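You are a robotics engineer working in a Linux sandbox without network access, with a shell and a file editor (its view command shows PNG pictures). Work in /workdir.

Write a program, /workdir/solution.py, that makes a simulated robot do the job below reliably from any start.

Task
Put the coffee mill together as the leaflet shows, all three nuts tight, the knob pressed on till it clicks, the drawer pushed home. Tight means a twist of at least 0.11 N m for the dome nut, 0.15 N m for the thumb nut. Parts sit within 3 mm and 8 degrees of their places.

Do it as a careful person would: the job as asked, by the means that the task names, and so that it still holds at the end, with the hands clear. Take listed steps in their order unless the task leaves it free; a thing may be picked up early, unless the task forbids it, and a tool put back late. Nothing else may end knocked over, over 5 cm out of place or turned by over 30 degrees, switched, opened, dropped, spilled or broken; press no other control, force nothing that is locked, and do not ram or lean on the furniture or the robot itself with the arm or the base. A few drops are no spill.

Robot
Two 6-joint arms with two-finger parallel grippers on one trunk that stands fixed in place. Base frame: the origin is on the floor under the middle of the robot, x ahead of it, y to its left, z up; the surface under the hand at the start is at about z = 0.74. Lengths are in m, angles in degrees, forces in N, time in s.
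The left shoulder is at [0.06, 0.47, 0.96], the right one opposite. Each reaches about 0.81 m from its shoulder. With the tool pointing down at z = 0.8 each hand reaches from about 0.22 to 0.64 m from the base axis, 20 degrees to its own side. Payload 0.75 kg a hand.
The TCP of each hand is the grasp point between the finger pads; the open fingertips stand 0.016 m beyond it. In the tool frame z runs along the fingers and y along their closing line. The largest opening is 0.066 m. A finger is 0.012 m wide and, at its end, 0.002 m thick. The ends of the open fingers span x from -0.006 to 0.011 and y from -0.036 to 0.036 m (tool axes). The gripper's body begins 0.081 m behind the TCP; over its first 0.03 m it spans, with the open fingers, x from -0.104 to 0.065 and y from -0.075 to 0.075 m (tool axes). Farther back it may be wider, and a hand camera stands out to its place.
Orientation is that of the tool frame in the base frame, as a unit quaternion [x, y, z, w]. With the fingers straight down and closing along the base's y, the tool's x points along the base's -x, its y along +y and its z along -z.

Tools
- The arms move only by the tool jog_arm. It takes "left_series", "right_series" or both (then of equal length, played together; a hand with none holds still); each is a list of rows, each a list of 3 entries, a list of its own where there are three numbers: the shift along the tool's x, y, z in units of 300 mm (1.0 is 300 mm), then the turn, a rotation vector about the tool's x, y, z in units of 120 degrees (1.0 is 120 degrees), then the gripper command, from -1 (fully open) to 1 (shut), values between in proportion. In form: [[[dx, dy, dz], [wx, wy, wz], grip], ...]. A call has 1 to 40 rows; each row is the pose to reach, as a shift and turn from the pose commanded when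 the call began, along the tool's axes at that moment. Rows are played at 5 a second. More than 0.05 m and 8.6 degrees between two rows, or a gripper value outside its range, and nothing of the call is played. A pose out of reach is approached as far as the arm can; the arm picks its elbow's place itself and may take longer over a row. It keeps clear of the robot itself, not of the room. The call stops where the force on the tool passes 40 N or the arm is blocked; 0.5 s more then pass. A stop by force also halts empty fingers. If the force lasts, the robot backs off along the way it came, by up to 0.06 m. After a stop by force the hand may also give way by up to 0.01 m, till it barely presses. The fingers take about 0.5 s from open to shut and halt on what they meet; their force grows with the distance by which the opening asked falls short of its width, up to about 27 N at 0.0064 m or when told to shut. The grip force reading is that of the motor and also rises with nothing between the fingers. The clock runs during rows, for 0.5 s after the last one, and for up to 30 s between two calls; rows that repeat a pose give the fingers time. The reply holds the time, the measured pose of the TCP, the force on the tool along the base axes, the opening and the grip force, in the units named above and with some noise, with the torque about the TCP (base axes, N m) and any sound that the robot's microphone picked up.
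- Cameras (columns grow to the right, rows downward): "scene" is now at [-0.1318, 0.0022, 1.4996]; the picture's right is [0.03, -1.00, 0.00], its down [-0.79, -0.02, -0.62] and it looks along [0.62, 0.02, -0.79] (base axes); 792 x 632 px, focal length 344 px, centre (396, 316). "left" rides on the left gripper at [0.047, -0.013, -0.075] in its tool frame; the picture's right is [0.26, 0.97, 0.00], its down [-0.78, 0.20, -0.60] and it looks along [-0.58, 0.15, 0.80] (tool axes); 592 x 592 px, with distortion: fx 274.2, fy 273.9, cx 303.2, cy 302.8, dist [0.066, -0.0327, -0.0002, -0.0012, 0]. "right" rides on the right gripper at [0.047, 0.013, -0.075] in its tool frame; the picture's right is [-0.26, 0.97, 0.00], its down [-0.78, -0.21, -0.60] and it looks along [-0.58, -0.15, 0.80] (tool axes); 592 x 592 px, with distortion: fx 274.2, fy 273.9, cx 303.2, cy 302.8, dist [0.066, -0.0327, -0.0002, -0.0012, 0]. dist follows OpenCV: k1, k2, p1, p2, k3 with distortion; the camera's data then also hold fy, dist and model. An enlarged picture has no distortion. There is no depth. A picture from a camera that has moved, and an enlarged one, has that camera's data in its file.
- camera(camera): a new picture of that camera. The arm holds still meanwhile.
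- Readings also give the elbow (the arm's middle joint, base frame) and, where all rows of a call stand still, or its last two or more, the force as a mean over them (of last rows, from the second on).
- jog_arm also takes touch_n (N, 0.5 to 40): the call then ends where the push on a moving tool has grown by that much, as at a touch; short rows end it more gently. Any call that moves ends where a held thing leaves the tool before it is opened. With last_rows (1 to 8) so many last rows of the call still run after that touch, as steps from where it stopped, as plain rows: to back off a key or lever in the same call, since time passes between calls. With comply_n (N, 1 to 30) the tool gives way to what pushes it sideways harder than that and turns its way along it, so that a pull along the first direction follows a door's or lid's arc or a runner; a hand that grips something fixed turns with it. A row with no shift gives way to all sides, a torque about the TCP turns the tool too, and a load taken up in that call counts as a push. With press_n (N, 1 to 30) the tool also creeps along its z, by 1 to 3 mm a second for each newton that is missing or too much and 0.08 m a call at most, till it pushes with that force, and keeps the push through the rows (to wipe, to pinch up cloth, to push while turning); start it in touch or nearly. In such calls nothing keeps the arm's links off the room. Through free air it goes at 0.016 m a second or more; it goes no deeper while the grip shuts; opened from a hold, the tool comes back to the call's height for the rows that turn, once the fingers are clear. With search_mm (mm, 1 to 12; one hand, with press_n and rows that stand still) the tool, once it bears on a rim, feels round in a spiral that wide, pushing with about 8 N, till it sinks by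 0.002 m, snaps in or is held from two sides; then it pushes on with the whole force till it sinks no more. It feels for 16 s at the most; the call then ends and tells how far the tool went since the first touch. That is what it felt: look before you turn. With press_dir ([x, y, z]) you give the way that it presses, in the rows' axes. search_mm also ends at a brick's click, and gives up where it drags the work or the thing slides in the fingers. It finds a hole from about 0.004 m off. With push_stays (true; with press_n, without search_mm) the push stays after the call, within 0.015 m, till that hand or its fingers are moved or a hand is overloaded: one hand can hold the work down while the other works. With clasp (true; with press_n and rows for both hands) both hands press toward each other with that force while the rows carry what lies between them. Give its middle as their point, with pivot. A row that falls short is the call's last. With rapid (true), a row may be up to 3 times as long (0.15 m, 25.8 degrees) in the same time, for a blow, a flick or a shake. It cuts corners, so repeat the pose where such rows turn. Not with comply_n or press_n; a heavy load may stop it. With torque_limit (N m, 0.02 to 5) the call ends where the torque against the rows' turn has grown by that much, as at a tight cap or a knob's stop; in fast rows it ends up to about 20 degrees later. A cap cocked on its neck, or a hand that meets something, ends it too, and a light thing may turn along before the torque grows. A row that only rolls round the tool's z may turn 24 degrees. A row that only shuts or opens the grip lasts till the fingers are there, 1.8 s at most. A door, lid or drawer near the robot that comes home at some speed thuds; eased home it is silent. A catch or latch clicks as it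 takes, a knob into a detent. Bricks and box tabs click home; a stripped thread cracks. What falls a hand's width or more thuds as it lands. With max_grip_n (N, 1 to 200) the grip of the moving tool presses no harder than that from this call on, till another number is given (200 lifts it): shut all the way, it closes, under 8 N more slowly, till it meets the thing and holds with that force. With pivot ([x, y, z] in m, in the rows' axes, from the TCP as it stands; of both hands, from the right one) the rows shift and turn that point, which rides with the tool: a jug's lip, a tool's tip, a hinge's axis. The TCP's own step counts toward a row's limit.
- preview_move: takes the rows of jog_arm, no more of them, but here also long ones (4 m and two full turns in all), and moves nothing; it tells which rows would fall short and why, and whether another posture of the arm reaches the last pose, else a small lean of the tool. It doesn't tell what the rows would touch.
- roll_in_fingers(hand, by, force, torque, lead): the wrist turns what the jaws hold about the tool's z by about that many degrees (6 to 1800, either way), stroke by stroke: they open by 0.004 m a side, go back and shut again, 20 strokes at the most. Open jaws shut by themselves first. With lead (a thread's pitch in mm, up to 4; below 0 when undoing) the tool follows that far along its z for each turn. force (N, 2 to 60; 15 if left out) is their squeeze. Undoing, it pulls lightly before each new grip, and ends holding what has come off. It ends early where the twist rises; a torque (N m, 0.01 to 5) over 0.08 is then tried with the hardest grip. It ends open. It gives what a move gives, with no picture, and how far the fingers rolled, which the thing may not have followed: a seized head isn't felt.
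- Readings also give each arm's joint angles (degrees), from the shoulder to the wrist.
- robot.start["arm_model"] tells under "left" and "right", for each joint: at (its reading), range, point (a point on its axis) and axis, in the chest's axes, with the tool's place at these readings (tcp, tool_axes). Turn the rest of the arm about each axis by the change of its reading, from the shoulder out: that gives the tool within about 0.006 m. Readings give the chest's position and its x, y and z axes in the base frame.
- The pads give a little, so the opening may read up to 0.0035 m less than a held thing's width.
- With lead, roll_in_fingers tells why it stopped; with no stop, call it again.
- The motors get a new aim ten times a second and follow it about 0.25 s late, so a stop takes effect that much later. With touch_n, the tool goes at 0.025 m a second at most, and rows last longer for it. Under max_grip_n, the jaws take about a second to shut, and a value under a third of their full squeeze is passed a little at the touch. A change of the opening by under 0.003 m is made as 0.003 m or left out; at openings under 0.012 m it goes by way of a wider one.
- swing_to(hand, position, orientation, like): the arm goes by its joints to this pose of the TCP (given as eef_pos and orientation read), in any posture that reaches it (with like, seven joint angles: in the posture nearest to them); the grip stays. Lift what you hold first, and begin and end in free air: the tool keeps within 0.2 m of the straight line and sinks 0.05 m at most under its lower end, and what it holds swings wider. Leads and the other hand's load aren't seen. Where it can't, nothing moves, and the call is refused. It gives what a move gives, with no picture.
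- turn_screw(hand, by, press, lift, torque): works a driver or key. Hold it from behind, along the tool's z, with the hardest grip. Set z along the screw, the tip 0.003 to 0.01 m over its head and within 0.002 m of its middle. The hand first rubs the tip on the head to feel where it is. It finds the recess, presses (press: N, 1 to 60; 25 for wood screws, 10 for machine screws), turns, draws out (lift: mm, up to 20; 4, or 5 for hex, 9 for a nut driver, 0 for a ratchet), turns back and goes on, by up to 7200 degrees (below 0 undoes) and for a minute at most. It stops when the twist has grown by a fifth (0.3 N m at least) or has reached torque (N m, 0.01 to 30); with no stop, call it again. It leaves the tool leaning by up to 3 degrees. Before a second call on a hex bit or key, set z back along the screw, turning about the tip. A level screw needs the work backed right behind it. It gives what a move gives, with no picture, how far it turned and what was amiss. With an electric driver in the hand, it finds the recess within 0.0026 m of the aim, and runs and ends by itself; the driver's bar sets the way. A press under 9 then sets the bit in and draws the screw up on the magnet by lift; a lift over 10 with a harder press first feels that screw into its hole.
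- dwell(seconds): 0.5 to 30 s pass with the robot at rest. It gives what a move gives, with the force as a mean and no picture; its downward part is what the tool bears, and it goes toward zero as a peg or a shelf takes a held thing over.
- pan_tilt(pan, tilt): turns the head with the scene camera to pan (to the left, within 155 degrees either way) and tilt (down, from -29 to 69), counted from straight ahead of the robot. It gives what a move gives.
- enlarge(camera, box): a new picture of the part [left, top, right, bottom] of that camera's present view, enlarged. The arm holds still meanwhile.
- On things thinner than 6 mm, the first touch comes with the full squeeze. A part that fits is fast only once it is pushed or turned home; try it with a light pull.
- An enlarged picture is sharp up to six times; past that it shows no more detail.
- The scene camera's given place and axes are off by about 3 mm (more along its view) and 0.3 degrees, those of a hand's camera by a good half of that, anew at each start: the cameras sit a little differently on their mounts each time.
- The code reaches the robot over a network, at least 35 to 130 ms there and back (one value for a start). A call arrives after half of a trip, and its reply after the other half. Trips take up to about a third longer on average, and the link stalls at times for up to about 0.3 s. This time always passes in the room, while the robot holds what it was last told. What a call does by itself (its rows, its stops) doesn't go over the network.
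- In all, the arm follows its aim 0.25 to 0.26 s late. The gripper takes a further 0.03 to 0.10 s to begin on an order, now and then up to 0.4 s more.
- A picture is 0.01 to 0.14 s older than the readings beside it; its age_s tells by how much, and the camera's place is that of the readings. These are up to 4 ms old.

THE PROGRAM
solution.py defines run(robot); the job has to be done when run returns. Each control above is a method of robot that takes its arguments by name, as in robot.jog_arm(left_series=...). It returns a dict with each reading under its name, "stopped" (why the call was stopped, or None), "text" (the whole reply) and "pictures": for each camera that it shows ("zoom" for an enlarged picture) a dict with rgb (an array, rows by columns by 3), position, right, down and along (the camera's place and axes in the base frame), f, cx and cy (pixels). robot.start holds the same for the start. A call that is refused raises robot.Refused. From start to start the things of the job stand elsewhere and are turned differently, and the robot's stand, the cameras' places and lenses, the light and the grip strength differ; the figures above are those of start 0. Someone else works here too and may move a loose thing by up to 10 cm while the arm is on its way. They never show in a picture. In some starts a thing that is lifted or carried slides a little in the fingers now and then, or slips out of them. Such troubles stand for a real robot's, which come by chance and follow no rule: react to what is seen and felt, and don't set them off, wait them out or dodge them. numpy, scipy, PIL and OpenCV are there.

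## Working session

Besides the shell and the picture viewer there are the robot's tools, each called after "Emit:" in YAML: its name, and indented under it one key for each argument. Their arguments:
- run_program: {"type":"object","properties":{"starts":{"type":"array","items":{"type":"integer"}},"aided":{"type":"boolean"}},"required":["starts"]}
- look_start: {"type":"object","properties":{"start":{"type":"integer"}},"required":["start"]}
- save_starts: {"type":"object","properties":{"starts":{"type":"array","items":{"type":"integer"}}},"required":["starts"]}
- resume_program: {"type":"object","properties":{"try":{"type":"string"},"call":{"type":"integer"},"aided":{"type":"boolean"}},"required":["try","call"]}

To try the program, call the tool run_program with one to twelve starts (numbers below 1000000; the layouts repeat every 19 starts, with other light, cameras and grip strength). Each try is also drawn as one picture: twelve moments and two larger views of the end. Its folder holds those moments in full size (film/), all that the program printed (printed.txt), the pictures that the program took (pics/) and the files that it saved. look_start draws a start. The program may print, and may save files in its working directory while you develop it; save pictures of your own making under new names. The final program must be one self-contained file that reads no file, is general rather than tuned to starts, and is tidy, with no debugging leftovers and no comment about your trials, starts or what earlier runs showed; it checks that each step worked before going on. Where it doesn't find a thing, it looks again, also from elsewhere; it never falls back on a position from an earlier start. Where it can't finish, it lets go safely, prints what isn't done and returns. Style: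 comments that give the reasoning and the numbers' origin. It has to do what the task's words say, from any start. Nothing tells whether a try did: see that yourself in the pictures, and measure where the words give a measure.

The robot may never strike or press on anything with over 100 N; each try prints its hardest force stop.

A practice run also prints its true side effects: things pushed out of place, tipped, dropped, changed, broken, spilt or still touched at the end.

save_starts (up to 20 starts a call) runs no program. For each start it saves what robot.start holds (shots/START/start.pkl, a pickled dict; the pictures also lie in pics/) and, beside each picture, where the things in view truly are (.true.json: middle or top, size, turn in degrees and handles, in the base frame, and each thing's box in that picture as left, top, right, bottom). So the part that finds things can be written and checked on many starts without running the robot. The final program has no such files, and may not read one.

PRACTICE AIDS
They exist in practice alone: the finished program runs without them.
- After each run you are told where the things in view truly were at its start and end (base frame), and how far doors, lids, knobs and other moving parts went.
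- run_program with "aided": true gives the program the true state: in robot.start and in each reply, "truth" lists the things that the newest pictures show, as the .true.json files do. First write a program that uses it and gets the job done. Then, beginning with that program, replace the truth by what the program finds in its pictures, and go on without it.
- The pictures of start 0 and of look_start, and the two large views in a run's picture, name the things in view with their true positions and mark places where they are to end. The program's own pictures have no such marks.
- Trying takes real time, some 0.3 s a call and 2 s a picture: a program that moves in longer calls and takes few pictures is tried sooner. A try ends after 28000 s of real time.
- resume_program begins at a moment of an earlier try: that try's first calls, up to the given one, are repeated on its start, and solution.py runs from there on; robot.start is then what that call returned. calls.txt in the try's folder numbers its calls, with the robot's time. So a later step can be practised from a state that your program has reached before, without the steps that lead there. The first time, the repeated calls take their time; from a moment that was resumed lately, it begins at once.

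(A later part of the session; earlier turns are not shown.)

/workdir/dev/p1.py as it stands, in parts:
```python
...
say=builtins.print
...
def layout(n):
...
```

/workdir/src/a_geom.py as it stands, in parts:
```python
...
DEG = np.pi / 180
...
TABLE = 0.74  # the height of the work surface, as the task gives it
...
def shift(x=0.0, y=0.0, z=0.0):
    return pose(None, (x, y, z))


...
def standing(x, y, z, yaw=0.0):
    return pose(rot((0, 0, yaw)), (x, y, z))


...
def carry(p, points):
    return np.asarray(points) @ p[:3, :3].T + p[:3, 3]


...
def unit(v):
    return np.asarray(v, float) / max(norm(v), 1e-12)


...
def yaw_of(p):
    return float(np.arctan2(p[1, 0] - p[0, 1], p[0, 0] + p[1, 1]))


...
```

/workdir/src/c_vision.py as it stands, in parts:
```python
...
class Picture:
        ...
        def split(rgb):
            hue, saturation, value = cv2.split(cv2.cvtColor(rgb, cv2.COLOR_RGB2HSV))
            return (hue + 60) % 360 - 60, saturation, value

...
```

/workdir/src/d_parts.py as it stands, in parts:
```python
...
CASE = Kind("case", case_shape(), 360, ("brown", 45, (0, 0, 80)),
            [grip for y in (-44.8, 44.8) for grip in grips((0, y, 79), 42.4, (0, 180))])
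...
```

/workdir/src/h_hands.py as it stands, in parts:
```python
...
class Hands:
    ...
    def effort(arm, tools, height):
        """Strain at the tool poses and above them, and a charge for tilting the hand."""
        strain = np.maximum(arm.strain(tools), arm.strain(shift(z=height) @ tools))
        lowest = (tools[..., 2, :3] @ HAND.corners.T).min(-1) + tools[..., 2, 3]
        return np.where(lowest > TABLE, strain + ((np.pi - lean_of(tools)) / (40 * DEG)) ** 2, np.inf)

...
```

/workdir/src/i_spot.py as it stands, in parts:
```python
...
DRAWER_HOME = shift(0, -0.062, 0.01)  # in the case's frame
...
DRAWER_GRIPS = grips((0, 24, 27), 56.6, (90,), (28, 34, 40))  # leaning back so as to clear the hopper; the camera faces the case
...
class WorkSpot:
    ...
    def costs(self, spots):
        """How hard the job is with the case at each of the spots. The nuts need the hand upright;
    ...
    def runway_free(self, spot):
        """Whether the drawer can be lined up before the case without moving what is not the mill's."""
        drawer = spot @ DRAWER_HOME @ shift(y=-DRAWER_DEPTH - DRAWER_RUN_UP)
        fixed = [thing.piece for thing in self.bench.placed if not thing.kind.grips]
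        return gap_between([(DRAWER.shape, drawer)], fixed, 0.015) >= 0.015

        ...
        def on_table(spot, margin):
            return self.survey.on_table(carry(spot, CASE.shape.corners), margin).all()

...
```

Emit:
run_program:
  starts: [5,6,1,3]
  aided: true

```text
start 5: the program ran to its end; ended at 757 s after 638 calls; force stops 0; side effects: none; picture: runs/037_start5/film.png
truly, at the start (base frame, m): mill case middle [0.498, 0.101, 0.786], turned 90.0 degrees; cone burr middle [0.291, 0.321, 0.749], turned -91.0 degrees; ring burr middle [0.366, 0.174, 0.751], turned -164.0 degrees; bean hopper middle [0.484, -0.135, 0.759], turned 68.0 degrees; shaft bush middle [0.53, 0.449, 0.749], turned 167.0 degrees; burr spring middle [0.278, 0.376, 0.748], turned -59.0 degrees; thrust collar middle [0.45, -0.276, 0.744], turned 43.0 degrees; mill crank middle [0.304, -0.159, 0.752], turned 116.0 degrees; grounds drawer middle [0.38, 0.479, 0.76], turned 90.0 degrees; thumb nut middle [0.368, -0.036, 0.751], turned -21.0 degrees; thumb nut middle [0.264, 0.068, 0.751], turned 132.0 degrees; dome nut middle [0.336, -0.279, 0.748], turned -152.0 degrees; crank knob middle [0.316, 0.066, 0.753], turned -102.0 degrees; parts block middle [0.394, 0.33, 0.752], turned -80.0 degrees; coffee mill leaflet middle [0.699, 0.063, 0.873], turned -88.0 degrees
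truly, at the end (base frame, m): mill case middle [0.343, 0.026, 0.786], turned 130.0 degrees; cone burr middle [0.291, 0.321, 0.749], turned -91.0 degrees; ring burr middle [0.257, 0.177, 0.751], turned 156.0 degrees; bean hopper middle [0.484, -0.135, 0.759], turned 68.0 degrees; shaft bush middle [0.53, 0.449, 0.749], turned 167.0 degrees; burr spring middle [0.278, 0.376, 0.748], turned -59.0 degrees; thrust collar middle [0.45, -0.276, 0.744], turned 43.0 degrees; mill crank middle [0.304, -0.159, 0.752], turned 116.0 degrees; grounds drawer middle [0.443, 0.121, 0.76], turned -134.0 degrees; thumb nut middle [0.353, -0.121, 0.751], turned -35.0 degrees; thumb nut middle [0.383, 0.209, 0.751], turned 147.0 degrees; dome nut middle [0.336, -0.279, 0.748], turned -152.0 degrees; crank knob middle [0.322, 0.24, 0.753], turned -99.0 degrees; parts block middle [0.394, 0.33, 0.752], turned -80.0 degrees
Trouble: the drawer does not go into the opening.
Trouble: the drawer does not go into the opening.
Trouble: the drawer does not go into the opening.
Not done: the drawer pushed home.
calls 638 t 756.7 pics 147 cpu 112

start 6: the program ran to its end; ended at 305 s after 255 calls; force stops 0; side effects: none; picture: runs/037_start6/film.png
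truly, at the start (base frame, m): mill case middle [0.449, 0.098, 0.786], turned -3.0 degrees; cone burr middle [0.425, 0.573, 0.796], turned 66.0 degrees; ring burr middle [0.664, 0.425, 0.751], turned 76.0 degrees; bean hopper middle [0.563, -0.067, 0.759], turned 0.0 degrees; shaft bush middle [0.354, 0.397, 0.749], turned 147.0 degrees; burr spring middle [0.425, 0.291, 0.748], turned -160.0 degrees; thrust collar middle [0.342, -0.022, 0.744], turned -12.0 degrees; mill crank middle [0.497, -0.275, 0.752], turned 69.0 degrees; grounds drawer middle [0.521, 0.252, 0.76], turned 24.0 degrees; thumb nut middle [0.371, 0.241, 0.751], turned 146.0 degrees; thumb nut middle [0.557, -0.16, 0.751], turned -37.0 degrees; dome nut middle [0.504, -0.196, 0.748], turned -145.0 degrees; crank knob middle [0.409, -0.281, 0.753], turned -146.0 degrees
truly, at the end (base frame, m): mill case middle [0.41, 0.123, 0.786], turned -43.0 degrees; cone burr middle [0.425, 0.573, 0.796], turned 66.0 degrees; ring burr middle [0.664, 0.425, 0.751], turned 76.0 degrees; bean hopper middle [0.563, -0.067, 0.759], turned 0.0 degrees; shaft bush middle [0.354, 0.397, 0.749], turned 147.0 degrees; burr spring middle [0.425, 0.291, 0.748], turned -160.0 degrees; thrust collar middle [0.347, -0.025, 0.744], turned -21.0 degrees; mill crank middle [0.497, -0.275, 0.752], turned 69.0 degrees; grounds drawer middle [0.363, 0.073, 0.77], turned -42.0 degrees; thumb nut middle [0.32, 0.239, 0.751], turned 176.0 degrees; thumb nut middle [0.557, -0.16, 0.751], turned -37.0 degrees; dome nut middle [0.504, -0.196, 0.748], turned -145.0 degrees; crank knob middle [0.409, -0.281, 0.753], turned -146.0 degrees; parts block middle [0.55, 0.44, 0.752], turned -90.0 degrees
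Trouble: no hand can push the drawer.
Trouble: no hand can push the drawer.
Trouble: no hand can push the drawer.
Not done: the drawer pushed home.
calls 255 t 304.5 pics 72 cpu 70

start 1: the program ran to its end; ended at 479 s after 385 calls; force stops 0; side effects: none; picture: runs/037_start1/film.png
truly, at the start (base frame, m): mill case middle [0.374, 0.015, 0.786], turned 111.0 degrees; cone burr middle [0.433, 0.292, 0.796], turned -53.0 degrees; ring burr middle [0.575, 0.14, 0.751], turned 68.0 degrees; bean hopper middle [0.397, -0.265, 0.759], turned -110.0 degrees; shaft bush middle [0.503, 0.524, 0.749], turned -99.0 degrees; burr spring middle [0.321, 0.227, 0.748], turned 91.0 degrees; thrust collar middle [0.6, -0.22, 0.744], turned 178.0 degrees; mill crank middle [0.562, 0.029, 0.752], turned 112.0 degrees; grounds drawer middle [0.558, -0.081, 0.76], turned 72.0 degrees; thumb nut middle [0.504, 0.264, 0.751], turned -94.0 degrees; thumb nut middle [0.645, -0.183, 0.751], turned 68.0 degrees; dome nut middle [0.521, -0.275, 0.748], turned 28.0 degrees; crank knob middle [0.582, -0.418, 0.753], turned 148.0 degrees
truly, at the end (base frame, m): mill case middle [0.357, 0.046, 0.786], turned 39.0 degrees; cone burr middle [0.433, 0.292, 0.796], turned -53.0 degrees; ring burr middle [0.575, 0.14, 0.751], turned 68.0 degrees; bean hopper middle [0.397, -0.265, 0.759], turned -110.0 degrees; shaft bush middle [0.503, 0.524, 0.749], turned -99.0 degrees; burr spring middle [0.321, 0.227, 0.748], turned 91.0 degrees; thrust collar middle [0.6, -0.22, 0.744], turned 178.0 degrees; mill crank middle [0.562, 0.029, 0.752], turned 112.0 degrees; grounds drawer middle [0.377, 0.022, 0.77], turned 39.0 degrees; thumb nut middle [0.504,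 0.264, 0.751], turned -94.0 degrees; thumb nut middle [0.645, -0.183, 0.751], turned 68.0 degrees; dome nut middle [0.521, -0.275, 0.748], turned 28.0 degrees; crank knob middle [0.582, -0.418, 0.753], turned 148.0 degrees; parts block middle [0.5, 0.39, 0.752], turned -90.0 degrees
Trouble: the drawer does not go into the opening.
The mill is put together.
calls 385 t 478.7 pics 85 cpu 71

start 3: the program ran to its end; ended at 298 s after 235 calls; force stops 0; side effects: none; picture: runs/037_start3/film.png
truly, at the start (base frame, m): mill case middle [0.511, 0.061, 0.786], turned 36.0 degrees; cone burr middle [0.476, 0.489, 0.796], turned 144.0 degrees; ring burr middle [0.296, 0.106, 0.751], turned 173.0 degrees; bean hopper middle [0.513, -0.174, 0.759], turned -65.0 degrees; shaft bush middle [0.44, 0.299, 0.749], turned 14.0 degrees; burr spring middle [0.455, 0.354, 0.748], turned 177.0 degrees; thrust collar middle [0.324, -0.4, 0.744], turned 82.0 degrees; mill crank middle [0.332, -0.275, 0.752], turned -12.0 degrees; grounds drawer middle [0.392, 0.47, 0.76], turned -1.0 degrees; thumb nut middle [0.438, 0.244, 0.751], turned 76.0 degrees; thumb nut middle [0.414, -0.304, 0.751], turned 33.0 degrees; dome nut middle [0.452, -0.354, 0.748], turned 97.0 degrees; crank knob middle [0.313, -0.018, 0.753], turned 138.0 degrees; parts block middle [0.5, 0.39, 0.752], turned -90.0 degrees
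truly, at the end (base frame, m): mill case middle [0.363, 0.029, 0.786], turned 133.0 degrees; cone burr middle [0.476, 0.489, 0.796], turned 144.0 degrees; ring burr middle [0.324, 0.208, 0.751], turned -180.0 degrees; bean hopper middle [0.513, -0.174, 0.759], turned -65.0 degrees; shaft bush middle [0.44, 0.299, 0.749], turned 14.0 degrees; burr spring middle [0.455, 0.354, 0.748], turned 177.0 degrees; thrust collar middle [0.324, -0.4, 0.744], turned 82.0 degrees; mill crank middle [0.332, -0.275, 0.752], turned -12.0 degrees; grounds drawer middle [0.387, 0.051, 0.77], turned 133.0 degrees; thumb nut middle [0.438, 0.244, 0.751], turned 76.0 degrees; thumb nut middle [0.414, -0.304, 0.751], turned 33.0 degrees; dome nut middle [0.452, -0.354, 0.748], turned 97.0 degrees; crank knob middle [0.322, -0.119, 0.753], turned -54.0 degrees; parts block middle [0.5, 0.39, 0.752], turned -90.0 degrees
The mill is put together.
calls 235 t 298.4 pics 53 cpu 43
```

```bash
cd /workdir; for s in 5 1 3 6; do echo "#### $s"; awk '/^plan drawer/{p=1} p' runs/037_start$s/log.txt | grep -v "creep\|opening\|^gap\|rated" | sed -E 's/ +/ /g; s/\|.*//; s/call [0-9]+ t [0-9.]+//' | cut -c1-130 | head -$([ $s = 5 ] && echo 62 || echo 34) | grep -v "fit.*: drawer"; done
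```

```text
#### 5
plan drawer left 3.79 tilt 28 28
pick drawer left miss [0.8 0.8 1.9] [-0.2 -0.1 -0. ]
 fit 34 : case [ 0.7 -1.2 1.2] [-0.1 0.4 0.1]; drawer [ 0.1 0. -0.2] [ 0.1 -0.1 0. ] 
 TRUE drawer [ -5. -172.7 25. ] yaw -6 tilt 1 
drawer [ -4. -109.3 16.3] [-0.2 -0.1 -5.4]
drawer [ -3.3 -91.7 1. ] [-0. -0.1 -5. ]
 fit 35 : case [-1.8 -3.3 -0.3] [-0. 0.2 0.1]; drawer [-0. 0. 0.] [ 0. -0. -0.] 
 TRUE drawer [ -5.6 -155.8 10. ] yaw -5 tilt 1 
drawer [ -4.3 -95.2 1.2] [ 0.1 0. -5. ]
drawer [ -2.5 -93.7 1.5] [ 0. -0.1 -4.8]
drawer [ -4.7 -86.4 0. ] [-0.3 -0.2 -4.3]
 fit 36 : case [ 0.4 -0.9 0.1] [-0.1 0. -0. ]; drawer [ 0.1 -0. -0.3] [ 0.3 -2. 0.2] 
 TRUE drawer [ -5.7 -145.9 7. ] yaw -4 tilt 1 
drawer [ -5.6 -86.3 -1.1] [ 1.9 -0.4 -4.5]
 fit 37 : case [-0.4 0.9 -0.3] [-0. 0. 0.]; drawer [-0. 0. 0.2] [-0.1 -0.2 0. ] 
 TRUE drawer [ -5. -169.3 26. ] yaw -4 tilt 1 
drawer [ -6.2 -109.1 17.9] [ 0.3 0.2 -5.1]
drawer [ -3.2 -91.6 2.1] [-0. -0.3 -5. ]
 fit 38 : case [-0.6 -0.1 0.4] [-0. -0. 0.1]; drawer [ 0. 0. -0.1] [ 0. -0. -0.] 
 TRUE drawer [ -4.3 -151.6 10. ] yaw -4 tilt 0 
drawer [ -6.1 -92.3 1.3] [ 0.2 -0.3 -5.1]
drawer [ -6.1 -86.4 -0.9] [ 0.2 -0.2 -5.2]
drawer [ -6.3 -86.5 -1.7] [-0.3 -0.2 -5. ]
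 fit 39 : case [ 0.8 -0.5 0.1] [0.1 0. 0.1]; drawer [ 0.3 -0. -0.9] [ 0.8 -4.6 0.6] 
 TRUE drawer [ -5.7 -145.9 4. ] yaw -4 tilt 3 
drawer [ -7.3 -84.8 -3.3] [ 4.5 -0.7 -5.9]
 fit 40 : case [-0.3 1. -0.6] [-0.1 -0. -0.1]; drawer [-0.1 0.1 0.6] [-0.6 1. -0.3] 
 TRUE drawer [ -4.4 -169.3 24. ] yaw -3 tilt 2 
drawer [ -7. -110.1 18.7] [-1.2 0.5 -4.2]
drawer [ -3.5 -89.9 1.5] [ 0.1 -0. -4.9]
 fit 41 : case [ 0.1 -0.9 0.3] [ 0. -0. 0.]; drawer [-0.1 -0.1 0.2] [-0.4 -0.6 0.1] 
 TRUE drawer [ -2.9 -150.2 9. ] yaw -4 tilt 1 
drawer [ -4.5 -90.3 0.5] [ 0.8 0.4 -4.8]
drawer [ -6.4 -85.1 -0.6] [-0. -0.2 -5.8]
drawer [ -6.7 -79.2 0. ] [-0.4 0.1 -3.9]
 fit 42 : case [ 1.1 -2.1 0.1] [-0. -0. -0.1]; drawer [ 0.2 0. -0.5] [-0. -2.7 0.1] 
 TRUE drawer [ -2.7 -139. 8. ] yaw -2 tilt 1 
drawer [ -5.7 -78.5 -1.2] [ 2.5 -0.1 -3.5]
drawer [ -2.2 -71.5 -0.1] [ 1.6 0. -2.1]
 fit 43 : case [-0.1 -0. 0. ] [-0. -0.1 -0.2]; drawer [-0.2 -0. -0. ] [-0.2 0.2 0.1] 
 TRUE drawer [ -1.1 -131.2 9. ] yaw 0 tilt 1 
drawer [ -3.3 -71.7 -0.2] [ 1.6 0.3 -1.7]
down 0.1372697338404283
plan drawer left 3.99 tilt 28 28
pick drawer left miss [ 0.3 -0.6 0.5] [0.1 0.1 0. ]
 fit 48 : case [ 0.5 -0.5 2.9] [-0.6 0.6 0. ]; drawer [0. 0. 0.] [ 0. -0.1 -0.1] 
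 TRUE drawer [ -2.5 -173.5 24. ] yaw -4 tilt 1 
drawer [ -2.7 -110.3 16.5] [-0.7 -0.4 -4.9]
drawer [ -3.5 -91. 0.6] [ 0.1 -0.1 -4.9]
 fit 49 : case [-2.1 -3. 0. ] [-0.2 0.2 0. ]; drawer [ 0. 0. -0.2] [ 0.1 -0.1 0. ] 
 TRUE drawer [ -4.9 -154.5 10. ] yaw -4 tilt 0 
drawer [ -4.9 -94.7 1.1] [ 0.2 -0.2 -5. ]
drawer [ -6. -87.3 1. ] [-0.3 -0.3 -5.5]
drawer [ -6.4 -87.3 0.5] [-0.4 -0.3 -5.4]
 fit 50 : case [ 0. -0.9 -0.3] [-0. 0. 0.]; drawer [ 0. -0. -0.1] [ 0.3 -1.8 0.2] 
#### 1
plan drawer right 3.52 tilt 28 28
pick drawer right miss [0.1 0.7 0.3] [-0.2 0. -0.1]
 fit 21 : case [-0. 1. 1.3] [ 0.1 0.4 -0. ]; drawer [ 0. 0. -0.2] [-0.3 -0.3 -0. ] 
 TRUE drawer [ -1.7 -173.7 22. ] yaw 4 tilt 1 
drawer [ 0.3 -110. 13.4] [-0.2 0.8 5.3]
drawer [ 3.9 -91.8 2.2] [ 0. -0.1 4.7]
 fit 22 : case [-1.9 2.9 0. ] [0.1 0.1 0.1]; drawer [ 0. -0. -0.] [ 0. -0. -0.] 
 TRUE drawer [ 3.5 -156.5 10. ] yaw 4 tilt 1 
drawer [ 4.6 -96.3 2. ] [ 0. -0.1 4.6]
drawer [ 3. -94.9 1.3] [-0.1 -0. 4.7]
drawer [ 4.6 -79.4 -0.3] [0.1 0.3 3.6]
 fit 23 : case [ 0.3 1.3 -0.1] [ 0. -0. -0.]; drawer [ 0.2 -0. -0.6] [-0.4 -2.4 -0.1] 
 TRUE drawer [ 4.7 -140.5 7. ] yaw 3 tilt 1 
drawer [ 4.8 -80.2 -1.2] [2.6 0.7 3.8]
 fit 24 : case [-0.4 -1. -0.2] [0. 0. 0.1]; drawer [-0.1 0. 0.4] [ 0.3 0.6 -0.1] 
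 TRUE drawer [ 3.5 -170.1 24. ] yaw 4 tilt 1 
drawer [ 5.1 -110.1 16.7] [-0.5 -0.2 5. ]
drawer [ 3.6 -90.9 -0.4] [ 0.4 -0.1 4.6]
 fit 25 : case [0.6 0.8 0.2] [ 0. -0. 0.2]; drawer [ 0. -0. -0.1] [-0. -1.7 0.1] 
 TRUE drawer [ 2.3 -152.3 7. ] yaw 3 tilt 2 
drawer [ 3.1 -91.6 -1.8] [2.2 0.2 4.1]
drawer [ 2.3 -89.6 -0.6] [0.9 0.3 5.1]
drawer [ 4.3 -83.6 -0.3] [-0.1 0.4 4. ]
 fit 26 : case [ 0.1 0.5 -0.2] [-0. -0. 0.]; drawer [ 0.2 0. -0.2] [ 0.1 -2.5 0. ] 
 TRUE drawer [ 5.3 -144.7 7. ] yaw 3 tilt 2 
drawer [ 5. -83.7 -1.7] [2.6 0.5 3.9]
 fit 27 : case [-0.9 -1.4 -0.3] [0. 0.1 0.1]; drawer [-0. -0. 0.4] [ 0.2 0.2 -0. ] 
 TRUE drawer [ 5.4 -169.8 25. ] yaw 5 tilt 1 
drawer [ 6.8 -109.8 17.1] [-0.1 -0.2 5. ]
drawer [ 4.4 -91.2 1.6] [ 0.2 -0.1 5.2]
 fit 28 : case [0.5 0.8 0.3] [-0.1 -0. 0.3]; drawer [ 0. 0. -0.] [-0.1 -0.3 0. ] 
#### 3
plan drawer left 4.47 tilt 28 28
pick drawer left miss [ 0.2 -1.7 0.6] [ 0.4 -0.1 -0.1]
 fit 23 : case [-2.2 1.2 0.3] [-0.2 0.1 -0.1]; drawer [ 0.1 -0. 0.2] [-0.2 -0.4 -0.1] 
 TRUE drawer [ -4.5 -172.1 25. ] yaw -5 tilt 1 
drawer [ -2.1 -108.4 16.1] [ 0.3 -0.3 -4.6]
drawer [ -2.9 -92.4 -0.8] [-0. -0.1 -4.7]
 fit 24 : case [-2.6 -2.2 -0.2] [-0.1 0. 0. ]; drawer [ 0. 0. -0.2] [ 0.1 -1.3 0.1] 
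 TRUE drawer [ -4.8 -155.1 9. ] yaw -5 tilt 1 
drawer [ -2.8 -94.1 -0.4] [ 1.3 -0.2 -4.8]
drawer [ -6.7 -86.8 -0.5] [ 0.3 -0.4 -5.6]
drawer [ -5.2 -68.6 -0.4] [-0. -0.4 -3.4]
 fit 25 : case [ 0.1 -1.5 -0.2] [-0. -0.1 0.2]; drawer [ 0.1 0.1 -0.7] [ 0.5 -2.2 0.3] 
 TRUE drawer [ -6.1 -126.9 8. ] yaw -4 tilt 1 
drawer [ -4. -67.4 -0.4] [ 2.1 -0.8 -4.2]
drawer [ -3. -67.5 -0.2] [ 1.7 -0.7 -2.9]
 fit 26 : case [ 0.4 -0.5 0.1] [ 0. 0. -0.1]; drawer [ 0. -0.1 -0.1] [ 0.1 -0.1 0.1] 
 TRUE drawer [ -4.2 -125.5 9. ] yaw -3 tilt 1 
drawer [ -1.7 -65.9 0. ] [ 1.8 -0.7 -2.8]
 fit 27 : case [-0.4 1.5 -0.3] [-0.1 0.1 -0. ]; drawer [0.9 0. 3.2] [-0.6 1.8 -0.2] 
 TRUE drawer [ -5.3 -165.8 20. ] yaw -5 tilt 3 
drawer [ -3.3 -107. 15.7] [-2.1 0.6 -4.4]
drawer [ -3.6 -91.8 1.5] [-0.1 0.1 -5.3]
 fit 28 : case [ 0. -0.4 0.3] [-0. -0.1 0.2]; drawer [ 0. -0. 0.] [-0.1 -0.1 0. ] 
 TRUE drawer [ -5.4 -150.8 10. ] yaw -6 tilt 1 
drawer [ -3.3 -90.7 1.7] [ 0. 0.2 -5.3]
drawer [ -8. -82.5 -0.6] [ 0.2 -0.3 -5.6]
drawer [ -5.5 -71.6 -0.6] [-0. -0.3 -2.9]
 fit 29 : case [-0. -0.3 0.2] [ 0.1 -0.1 -0. ]; drawer [ 0. 0.1 -1. ] [ 0.8 -2.2 0.3] 
 TRUE drawer [ -4. -125.6 8. ] yaw -3 tilt 2 
drawer [ -4.8 -65.2 -0.7] [ 2.5 -1. -3.8]
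drawer [ -2.7 -52.9 0.1] [ 1. -0. -1.2]
#### 6
plan drawer left 2.77 tilt 28 28
pick drawer left miss [2.5 0.6 1. ] [-0.1 0.2 -0.2]
 fit 30 : case [ 0.5 0.9 -1.1] [ 0.5 -0.3 -0.1]; drawer [-0. 0.1 -0.3] [ 0.3 -0.5 -0. ] 
 TRUE drawer [ 3.3 -170. 24. ] yaw 6 tilt 1 
drawer [ 3.2 -107.8 16. ] [0.1 0.2 5.1]
drawer [ 4.2 -92.4 1.6] [0.2 0.2 5.2]
 fit 31 : case [ 2.2 1.5 -0.2] [ 0.1 -0. 0.3]; drawer [-0.1 -0.1 0.1] [ 0. -0.2 -0.1] 
 TRUE drawer [ 4.5 -155.2 10. ] yaw 6 tilt 0 
drawer [ 3.3 -95. 1.5] [0.3 0.2 5. ]
drawer [ 8.1 -85.2 0. ] [ 0. -0. 5.4]
drawer [ 7. -85.2 -1. ] [-0.3 0.1 4.7]
 fit 32 : case [-0.9 -0.1 -3. ] [-2.1 1.9 -0.1]; drawer [ 0.2 0.1 -0.6] [ 0.1 -3.9 -0. ] 
 TRUE drawer [ 7.9 -144.7 5. ] yaw 5 tilt 3 
drawer [ 8.2 -79. -6.6] [6.5 0.1 4.7]
drawer [ 3.4 -72.1 -2.1] [3. 0.2 1.8]
 fit 33 : case [0.8 1.1 2.1] [ 1.6 -1.3 0. ]; drawer [ 0.1 -0. -0.1] [ 0.1 -0.8 -0.1] 
 TRUE drawer [ 3.1 -135.5 9. ] yaw 2 tilt 1 
drawer [ 4.1 -75.8 -0.3] [1.8 0.1 1.7]
 fit 34 : case [-0.7 1.1 0.5] [ 0.5 -0.5 -0.2]; drawer [-0. 0.1 0.2] [-0.1 0.2 0. ] 
 TRUE drawer [ 2.6 -169.2 24. ] yaw 6 tilt 1 
drawer [ 3.9 -110.6 18.1] [-0.9 0.5 5.1]
drawer [ 2.9 -91.7 -1. ] [0. 0.2 4.5]
 fit 35 : case [-0.9 0.8 0.3] [-0.1 0. -0.4]; drawer [ 0.2 -0.1 -0.2] [ 0.2 -3.1 0.3] 
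 TRUE drawer [ 2. -150.2 5. ] yaw 5 tilt 3 
drawer [ 5.4 -90.2 -2.9] [3.4 0.4 4.7]
drawer [ 14.5 -70.5 1.2] [-0. 0. 5.3]
drawer [ 14.5 -70.5 1.2] [-0. 0. 5.3]
 fit 36 : case [5.5 0.1 0.7] [-0. -0.2 0. ]; drawer [ 0.4 0.1 -0.9] [-0.2 -1.4 -0.4] 
 TRUE drawer [ 8.8 -134.8 9. ] yaw 6 tilt 1 
drawer [ 10.7 -74.5 0.6] [1.4 0.4 5.8]
drawer [ 3.8 -54.7 0.9] [ 0.8 -0.2 1.3]
```

```bash
cd /workdir; show(){ awk -v a="^ fit $2 " -v b="^ fit $3 " '$0~a{p=1} p{print} $0~b{exit}' runs/037_start$1/log.txt | grep -v "opening\|TRUE" | sed -E 's/ +/ /g; s/\|.*//' | cut -c1-110; }; show 5 35 36; show 5 38 39;  show 5 41 43; echo; show 3 24 26; show 6 35 36; tail -22 runs/037_start6/log.txt | grep -v creep | cut -c1-200
```

```text
 fit 35 call 211 t 287.6: case [-1.8 -3.3 -0.3] [-0. 0.2 0.1]; drawer [-0. 0. 0.] [ 0. -0. -0.] 
drawer [ -4.3 -95.2 1.2] [ 0.1 0. -5. ]
 creep [ -5.5 -15.1 -0.5] [ 0.1 -0.1 0. ] lead [-1. -1.6 4. ] f [ 4.8 -2. 4.4]
 creep [ -4. -16.1 -0.7] [-0. -0. 0.1] lead [-0.7 -4.3 3.7] f [-0.8 2.5 4.7]
 creep [ -4. -15.8 -0.8] [ 0. -0. -0.1] lead [-1.2 -6. 3.7] f [-1.3 4.6 5.2]
 creep [ -3.3 -15.1 -0.7] [-0.1 -0.1 -0.2] lead [-1.2 -7.2 3.7] f [-10.3 9.9 6. ]
drawer [ -2.5 -93.7 1.5] [ 0. -0.1 -4.8]
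 creep [-11. -19.3 -0.6] [-0.1 -0.1 1.8] lead [-1.2 -7.2 3.7] f [-10.3 9.9 6. ]
 creep [ -7.8 -14.6 -0.5] [-0.1 -0.1 2. ] lead [ 0.6 -5.3 3.6] f [-9.2 8.2 7. ]
 creep [ -7.8 -13.3 -0.3] [-0.2 -0.1 1.7] lead [-0.5 -6.9 3.4] f [-5.8 9.6 7.6]
 creep [ -7.8 -12.3 0.2] [-0.2 0. 1.5] lead [-1.8 -8.8 3.7] f [0.1 6.8 8.3]
 creep [ -7.7 -12.2 0.3] [-0.3 -0. 1.4] lead [ -3.2 -11.2 3.7] f [-2.7 9.5 6.8]
 creep [ -8. -12. 1.1] [-0.3 0.1 1.3] lead [ -5. -13.6 4.4] f [6. 6.7 7.1]
drawer [ -4.7 -86.4 0. ] [-0.3 -0.2 -4.3]
 fit 36 call 221 t 294.9: case [ 0.4 -0.9 0.1] [-0.1 0. -0. ]; drawer [ 0.1 -0. -0.3] [ 0.3 -2. 0.2] 
 fit 38 call 237 t 309.6: case [-0.6 -0.1 0.4] [-0. -0. 0.1]; drawer [ 0. 0. -0.1] [ 0. -0. -0.] 
drawer [ -6.1 -92.3 1.3] [ 0.2 -0.3 -5.1]
 creep [ -4.6 -11.9 -0.9] [-0.1 -0.3 0.1] lead [-1.2 -1.5 3. ] f [3.1 0.4 6.5]
 creep [ -2.6 -13. -0.9] [-0.2 -0.3 0.1] lead [-0.3 -4.3 2.7] f [1.7 2.5 6.5]
 creep [ -2.4 -12.8 -0.6] [-0.2 -0.3 0.1] lead [-0.6 -5.8 2.9] f [-8.2 8.3 7. ]
 creep [ -1.3 -11.2 -0.9] [-0.2 -0.4 0. ] lead [ 0.1 -6.2 2.7] f [-8.9 9. 7.4]
 creep [-0.1 -8.5 -0.7] [ 0. -0.3 0.1] lead [ 1. -5.6 2.8] f [-8. 8.2 6.9]
 creep [-0.1 -8.3 -0.5] [ 0. -0.3 0.1] lead [ 1. -7.4 2.9] f [-13.9 12.5 8.7]
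 creep [-0.3 -7.7 1.1] [ 0. -0.3 0.2] lead [ 0.6 -8.8 4.5] f [-17.5 15.4 8.2]
drawer [ -6.1 -86.4 -0.9] [ 0.2 -0.2 -5.2]
 creep [ -8.2 -12.2 1.8] [-0.2 -0.2 2.3] lead [ 5. -11.7 21.8] f [ 8.3 1.1 -1.3]
 creep [ -8.2 -12.1 2. ] [-0.2 -0.1 2.4] lead [ 3. -13.6 22.4] f [10.1 0.9 -1.7]
 creep [ -8.4 -11.8 3. ] [-0.3 0.1 2. ] lead [ 1.1 -15.7 23.7] f [17.6 -0.8 -1.4]
drawer [ -6.3 -86.5 -1.7] [-0.3 -0.2 -5. ]
 fit 39 call 248 t 317.8: case [ 0.8 -0.5 0.1] [0.1 0. 0.1]; drawer [ 0.3 -0. -0.9] [ 0.8 -4.6 0.6] 
 fit 41 call 268 t 335.6: case [ 0.1 -0.9 0.3] [ 0. -0. 0.]; drawer [-0.1 -0.1 0.2] [-0.4 -0.6 0.1] 
drawer [ -4.5 -90.3 0.5] [ 0.8 0.4 -4.8]
 creep [ -2.2 -11.3 -1. ] [ 0.9 -0.3 -0.2] lead [-2.3 -3.3 2.4] f [-7.4 7.5 6.1]
 creep [ -0.7 -12.4 -0.6] [ 0.4 -0. 0.1] lead [-1.2 -6. 2.3] f [-13. 11.6 7.5]
 creep [ -0.1 -10.6 0.5] [0.5 0. 0.3] lead [-0.8 -6.1 3.4] f [-13.9 13.5 7.3]
 creep [ 0.5 -9.2 0.5] [0.3 0.1 0.4] lead [-0. -6.6 3.5] f [-13.7 12.7 5.8]
 creep [ 1. -7.2 0.6] [ 0.2 -0. 0.4] lead [ 0.5 -6.6 3.8] f [-15.3 13.6 6. ]
 creep [ 1. -7. 0.7] [ 0.1 -0.2 0.5] lead [ 0.5 -8.3 4.3] f [-16.5 16.2 6.5]
 creep [ 1. -7.3 1.2] [-0.1 -0.1 0.8] lead [ 0.6 -10.2 4.9] f [-18.2 18.9 7.6]
drawer [ -6.4 -85.1 -0.6] [-0. -0.2 -5.8]
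 creep [-6.2 -9.9 0.6] [-0.2 -0.1 2.7] lead [ 5.9 -11.8 22.8] f [-5.6 8.9 -2.7]
 creep [-5.6 -7.6 0.9] [-0.3 -0.1 2.4] lead [ 4.7 -11.8 23.1] f [11.5 -3.8 -5. ]
 creep [-4.9 -6. 1.1] [-0.4 0. 2.2] lead [ 3.3 -12.2 23.4] f [15.8 -3.8 -2.1]
 creep [-4.8 -5.5 1.3] [-0.3 0.4 1.4] lead [ 1.9 -14.1 23.7] f [16.5 -4.8 -1.9]
 creep [-4.6 -5.1 1.3] [-0.2 0.4 0.9] lead [ 0.1 -16. 24. ] f [14.4 0. -1.6]
drawer [ -6.7 -79.2 0. ] [-0.4 0.1 -3.9]
 fit 42 call 281 t 345.3: case [ 1.1 -2.1 0.1] [-0. -0. -0.1]; drawer [ 0.2 0. -0.5] [-0. -2.7 0.1] 
drawer [ -5.7 -78.5 -1.2] [ 2.5 -0.1 -3.5]
 creep [-16. -15.5 -1.6] [ 1.8 -1.8 3.5] lead [ -0.9 -14.4 24.2] f [14.4 0. -1.6]
 creep [-10.2 -11.9 -1.9] [ 1.6 -1.7 2.9] lead [ 2.2 -12.6 23.7] f [16.5 -4.1 -2.6]
 creep [-10. -11.5 -1.6] [ 1.2 -1.1 2.1] lead [ 0.7 -14.7 23.4] f [16.9 -2.5 -2.5]
drawer [ -2.2 -71.5 -0.1] [ 1.6 0. -2.1]
 fit 43 call 285 t 347.8: case [-0.1 -0. 0. ] [-0. -0.1 -0.2]; drawer [-0.2 -0. -0. ] [-0.2 0.2 0.1] 

 fit 24 call 135 t 204.4: case [-2.6 -2.2 -0.2] [-0.1 0. 0. ]; drawer [ 0. 0. -0.2] [ 0.1 -1.3 0.1] 
drawer [ -2.8 -94.1 -0.4] [ 1.3 -0.2 -4.8]
 creep [ -4.3 -15.1 -1. ] [ 0.7 -1.2 -0.2] lead [-0.6 -5.7 7.2] f [13.7 -5.1 2.9]
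 creep [ -4.7 -14.5 -0.6] [ 0.6 -1.3 -0.1] lead [-1.9 -7.2 7.8] f [-9.3 8.8 3.4]
 creep [ -1.7 -11.7 -0.6] [ 0.4 -1.3 0.1] lead [ 0. -6.1 8. ] f [-14.3 12.1 3.2]
 creep [ -0.5 -10.5 -0.5] [ 0.4 -1.2 0.4] lead [ 0.7 -6.7 8.2] f [-15.6 12.7 4.1]
 creep [ 0. -8.9 -0.5] [ 0.2 -1.1 0.3] lead [ 1.1 -7.1 8.3] f [-17. 14.6 4.7]
 creep [-0.8 -8.4 0.4] [-0.1 -0.5 0.6] lead [ 0.4 -8.3 8.7] f [-0.2 4.7 5.9]
 creep [-0.9 -8.1 0.5] [-0.1 -0.5 0.6] lead [-0.1 -9.9 9.1] f [-6.7 10.2 4.8]
drawer [ -6.7 -86.8 -0.5] [ 0.3 -0.4 -5.6]
 creep [ -9. -11.8 0.7] [-0. -0.2 2.6] lead [ 2.8 -11.5 20.7] f [12.1 -2.2 -1.1]
 creep [-9.7 -9.6 1.3] [-0. -0. 2.1] lead [ 0.4 -11.8 21.4] f [22.4 -6.1 -1.6]
 creep [-9.2 -9.4 1.4] [-0.3 -0.2 1.6] lead [ -1.4 -13.4 21.7] f [22. -5.8 -1.3]
 creep [-8.6 -8.9 1.5] [-0.3 0. 0.9] lead [ -2.6 -15.3 22. ] f [22.1 -6.3 -1.4]
 creep [-8.2 -8.1 1.4] [-0.2 0.1 0.5] lead [ -4.1 -16.9 22.3] f [23.6 -6.3 0.1]
 creep [-3.1 -4. 1.2] [-0.2 -0.1 0.8] lead [ -1.7 -14.4 22.7] f [22.5 -5.9 -1.3]
 creep [-2.5 -3.6 1.2] [-0.2 -0.1 0.4] lead [ -3. -16.3 23.1] f [21.5 -4.8 -1.9]
 creep [-2.1 -2.8 1.4] [-0.3 -0. 0. ] lead [ -4.5 -17.8 23.4] f [22.3 -4.3 -1. ]
 creep [3.4 1.8 0.9] [-0.3 -0.2 0.4] lead [ -1.6 -14.9 23.5] f [20.4 -6.7 -1.7]
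drawer [ -5.2 -68.6 -0.4] [-0. -0.4 -3.4]
 fit 25 call 152 t 217.5: case [ 0.1 -1.5 -0.2] [-0. -0.1 0.2]; drawer [ 0.1 0.1 -0.7] [ 0.5 -2.2 0.3] 
drawer [ -4. -67.4 -0.4] [ 2.1 -0.8 -4.2]
 creep [-6.6 -9.3 -2.3] [ 0.9 -2. 4.2] lead [ -0. -14.1 23.2] f [20.4 -6.7 -1.7]
 creep [-7.1 -8.7 -1.8] [ 0.7 -1.7 2.9] lead [ -2.2 -16.2 23.1] f [20.8 -4.1 -1.6]
drawer [ -3. -67.5 -0.2] [ 1.7 -0.7 -2.9]
 fit 26 call 155 t 219.5: case [ 0.4 -0.5 0.1] [ 0. 0. -0.1]; drawer [ 0. -0.1 -0.1] [ 0.1 -0.1 0.1] 
 fit 35 call 191 t 235.2: case [-0.9 0.8 0.3] [-0.1 0. -0.4]; drawer [ 0.2 -0.1 -0.2] [ 0.2 -3.1 0.3] 
drawer [ 5.4 -90.2 -2.9] [3.4 0.4 4.7]
 creep [ 9.3 1.7 -2. ] [-2.8 1.9 0.2] lead [ 6.5 -3.6 16.9] f [-0.8 -2.9 -3.3]
 creep [ 9.3 2. -0.2] [-2.3 1.4 -0.1] lead [ 8.1 -2.6 18.2] f [ 3.6 -19. -0.9]
 creep [9.3 2.1 0.6] [-1.8 0.9 -0.4] lead [ 9.9 -1.7 19. ] f [ 5.7 -20.9 -2.7]
 creep [9. 2.2 1. ] [-1.4 0.9 -0.3] lead [11.6 -1.1 19.8] f [ 3.6 -20. -2.1]
 creep [9. 2.6 1.3] [-0.8 0.5 -0.4] lead [13.2 -0.1 20. ] f [ 2.4 -21. -1.9]
 creep [8.8 2.7 1.4] [-0.3 0.3 -0.4] lead [14.8 0.7 20.2] f [ 1.4 -21.6 -2. ]
 creep [8.6 2.6 1. ] [-0.4 0.1 -0.3] lead [16.5 1.4 20.4] f [ 0.7 -18.2 -2.7]
 creep [8.6 2.8 1.1] [-0.2 -0. -0.3] lead [18.3 2.4 20.7] f [ -2.1 -17. -2.4]
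 creep [8.2 3. 1. ] [-0.1 -0. -0.2] lead [19.8 3.4 20.9] f [ 0.2 -22.6 -2.3]
 creep [6.6 2.8 1.1] [-0. -0.2 0.1] lead [20.2 3.8 21.1] f [ -2. -19.4 -2.4]
 creep [4.6 1.8 0.7] [-0. -0.2 0.1] lead [20.1 3.7 21. ] f [ -2.9 -16.9 -1.7]
 creep [3.1 1.3 0.3] [-0. -0.2 0.1] lead [20.5 4. 20.7] f [ -3.2 -13.9 -5. ]
 creep [ 1.9 0.7 -0.2] [-0. -0.2 0.1] lead [21.1 4.1 20.3] f [ -5. -13.3 -3.3]
 creep [ 0.9 0.7 -0.1] [ 0.1 -0.3 0. ] lead [21.9 4.8 20.1] f [ -1.7 -21.5 -2.1]
 creep [-9.1 -5.3 -0.8] [ 0. -0. -0.3] lead [13.7 -0.3 19.7] f [ 0.9 -12.5 -2.7]
drawer [ 14.5 -70.5 1.2] [-0. 0. 5.3]
 creep [-5.1 2.6 -0.8] [ 0. -0. -2.3] lead [13.7 -0.3 19.7] f [ 0.9 -12.5 -2.7]
drawer [ 14.5 -70.5 1.2] [-0. 0. 5.3]
 fit 36 call 208 t 248.0: case [5.5 0.1 0.7] [-0. -0.2 0. ]; drawer [ 0.4 0.1 -0.9] [-0.2 -1.4 -0.4] 
  rated thumb nut 0.72 [ 549.5 -163.6] 0 0
  rated spring 0.62 [421.7 287.9] 0 0
  rated dome nut 0.53 [ 496.3 -199.1] 0 0
  rated cone burr 0.6 [421.2 568.4] 0 0
drawer [  1.9 -37.5   0.5] [-0.1 -0.4  0.6]
Trouble: no hand can push the drawer.
  rated case 0.52 [404.2 119.5] 0 137
  opening 1 42 0.72 160
  rated hopper 0.72 [555.7 -70.9] 0 0
  rated crank 0.72 [ 476.7 -311.9] 0 69
  rated ring burr 0.67 [658.1 419.2] 0 77
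  rated knob 0.43 [ 387.9 -293. ] 82 33
  rated collar 0.8 [341.4 -28. ] 0 0
  rated bush 0.76 [349.7 393.4] 0 0
  rated thumb nut 0.76 [314.8 236. ] 0 0
  rated thumb nut 0.72 [ 549.5 -163.6] 0 0
  rated spring 0.58 [421.4 287.9] 0 0
  rated dome nut 0.53 [ 496.3 -199.1] 0 0
  rated cone burr 0.6 [421.2 568.4] 0 0
drawer [  1.9 -37.5   0.5] [-0.1 -0.4  0.6]
Trouble: no hand can push the drawer.
Not done: the drawer pushed home.
```

```bash
cd /workdir; cat > /tmp/c.py <<'E'
import sys; sys.argv=['x']
exec(open('/workdir/dev/p1.py').read().split("if __name__")[0])
for n in range(19):
    OUT=[]; job=layout(n); sp=job.spot
    spots=[standing(x, y, TABLE, (end + yaw) * DEG) for x in np.arange(0.3, 0.43, 0.02) for y in np.arange(-0.15, 0.151, 0.03) for end in (0, 180) for yaw in range(-60, 61, 15)]
    spots=np.array([s for s in spots if job.survey.on_table(carry(s, CASE.shape.corners), .003).all() and sp.runway_free(s)])
    c=sp.costs(spots); holds = DRAWER_HOME @ np.array([grip.tool for grip in DRAWER_GRIPS])
    out=''
    for i in np.argsort(c)[:4]:
        s=spots[i]; e=[job.hands.effort(a,s@shift(y=-.08)@holds,.035).min() for a in job.bench.arms]; a=job.bench.arms[np.argmin(e)]
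        w=carry(s@shift(y=-.063)@holds[0],[0,0,0]); r=unit((w-a.links.shoulder)[:2])
        out+=f' | {s[0,3]*1e3:.0f},{s[1,3]*1e3:.0f},{yaw_of(s)/DEG:.0f} c{c[i]:.1f} {a.side[0]}{min(e):.1f} rad{r@s[:2,1]:.2f}'
    say(n,out,flush=True)
a=job.bench.arms[0]; say(a.links.hand,a.links.upper,a.links.fore)
E
python /tmp/c.py
```

```text
0  | 360,-30,-120 c4.5 l1.9 rad0.82 | 360,-30,150 c4.6 l1.8 rad0.33 | 360,-60,150 c4.6 l1.7 rad0.36 | 360,30,-60 c4.6 r1.9 rad0.82
1  | 360,30,-60 c4.9 r1.9 rad0.82 | 360,30,30 c5.0 r1.8 rad0.33 | 360,60,30 c5.0 r1.7 rad0.36 | 360,-30,-120 c5.0 l1.9 rad0.82
2  | 360,-30,-120 c4.4 l1.9 rad0.82 | 360,-30,150 c4.5 l1.8 rad0.33 | 360,-60,150 c4.5 l1.7 rad0.36 | 360,30,-60 c4.6 r1.9 rad0.82
3  | 360,-30,-120 c4.4 l1.9 rad0.82 | 360,-30,150 c4.5 l1.8 rad0.33 | 360,-60,150 c4.6 l1.7 rad0.36 | 360,30,-60 c4.6 r1.9 rad0.82
4  | 300,-60,-120 c3.8 l1.8 rad0.74 | 300,30,120 c3.9 l2.0 rad-0.18 | 320,-60,-120 c3.9 l1.7 rad0.76 | 300,-30,135 c3.9 l1.8 rad0.15
5  | 300,-60,-120 c3.8 l1.8 rad0.74 | 300,30,120 c3.9 l2.0 rad-0.18 | 320,-60,-120 c3.9 l1.7 rad0.76 | 300,-30,135 c3.9 l1.8 rad0.15
6  | 400,-120,180 c5.5 l1.2 rad0.82 | 400,-90,180 c5.7 l1.3 rad0.80 | 420,-90,165 c5.7 l1.4 rad0.57 | 420,-150,-165 c5.9 l0.7 rad0.95
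7  | 300,-60,-120 c3.8 l1.8 rad0.74 | 300,30,120 c3.9 l2.0 rad-0.18 | 320,-60,-120 c3.9 l1.7 rad0.76 | 300,-30,135 c3.9 l1.8 rad0.15
8  | 360,-30,-120 c4.5 l1.9 rad0.82 | 360,-30,150 c4.6 l1.8 rad0.33 | 360,-60,150 c4.6 l1.7 rad0.36 | 360,30,-60 c4.6 r1.9 rad0.82
9  | 360,-30,-120 c4.5 l1.9 rad0.82 | 360,-30,150 c4.6 l1.8 rad0.33 | 360,-60,150 c4.6 l1.7 rad0.36 | 360,30,-60 c4.6 r1.9 rad0.82
10  | 360,-30,-120 c4.4 l1.9 rad0.82 | 360,-30,150 c4.5 l1.8 rad0.33 | 360,-60,150 c4.6 l1.7 rad0.36 | 360,30,-60 c4.6 r1.9 rad0.82
11  | 400,-120,180 c5.5 l1.2 rad0.82 | 400,-90,180 c5.7 l1.3 rad0.80 | 420,-90,165 c5.7 l1.4 rad0.57 | 420,-150,-165 c5.9 l0.7 rad0.95
12  | 360,-30,-120 c4.5 l1.9 rad0.82 | 360,-30,150 c4.6 l1.8 rad0.33 | 360,-60,150 c4.6 l1.7 rad0.36 | 360,30,-60 c4.6 r1.9 rad0.82
13  | 360,-30,-120 c4.4 l1.9 rad0.82 | 360,-30,150 c4.5 l1.8 rad0.33 | 360,30,-60 c4.6 r1.9 rad0.82 | 360,-60,150 c4.6 l1.7 rad0.36
14  | 360,-30,-120 c4.5 l1.9 rad0.82 | 360,-30,150 c4.6 l1.8 rad0.33 | 360,-60,150 c4.6 l1.7 rad0.36 | 360,30,-60 c4.6 r1.9 rad0.82
15  | 360,-30,-120 c4.4 l1.9 rad0.82 | 360,-30,150 c4.5 l1.8 rad0.33 | 360,-60,150 c4.6 l1.7 rad0.36 | 360,30,-60 c4.6 r1.9 rad0.82
16  | 360,-30,-120 c4.5 l1.9 rad0.82 | 360,-30,150 c4.5 l1.8 rad0.33 | 360,-60,150 c4.6 l1.7 rad0.36 | 360,30,-60 c4.6 r1.9 rad0.82
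17  | 360,-30,-120 c4.7 l1.9 rad0.82 | 360,-30,150 c4.8 l1.8 rad0.33 | 360,-60,150 c4.8 l1.7 rad0.36 | 360,30,-60 c4.9 r1.9 rad0.82
18  | 360,-30,-120 c4.5 l1.9 rad0.82 | 360,-30,150 c4.5 l1.8 rad0.33 | 360,-60,150 c4.6 l1.7 rad0.36 | 360,30,-60 c4.6 r1.9 rad0.82
0.1998163406731291 0.30583943499817023 0.29999309992064815
```

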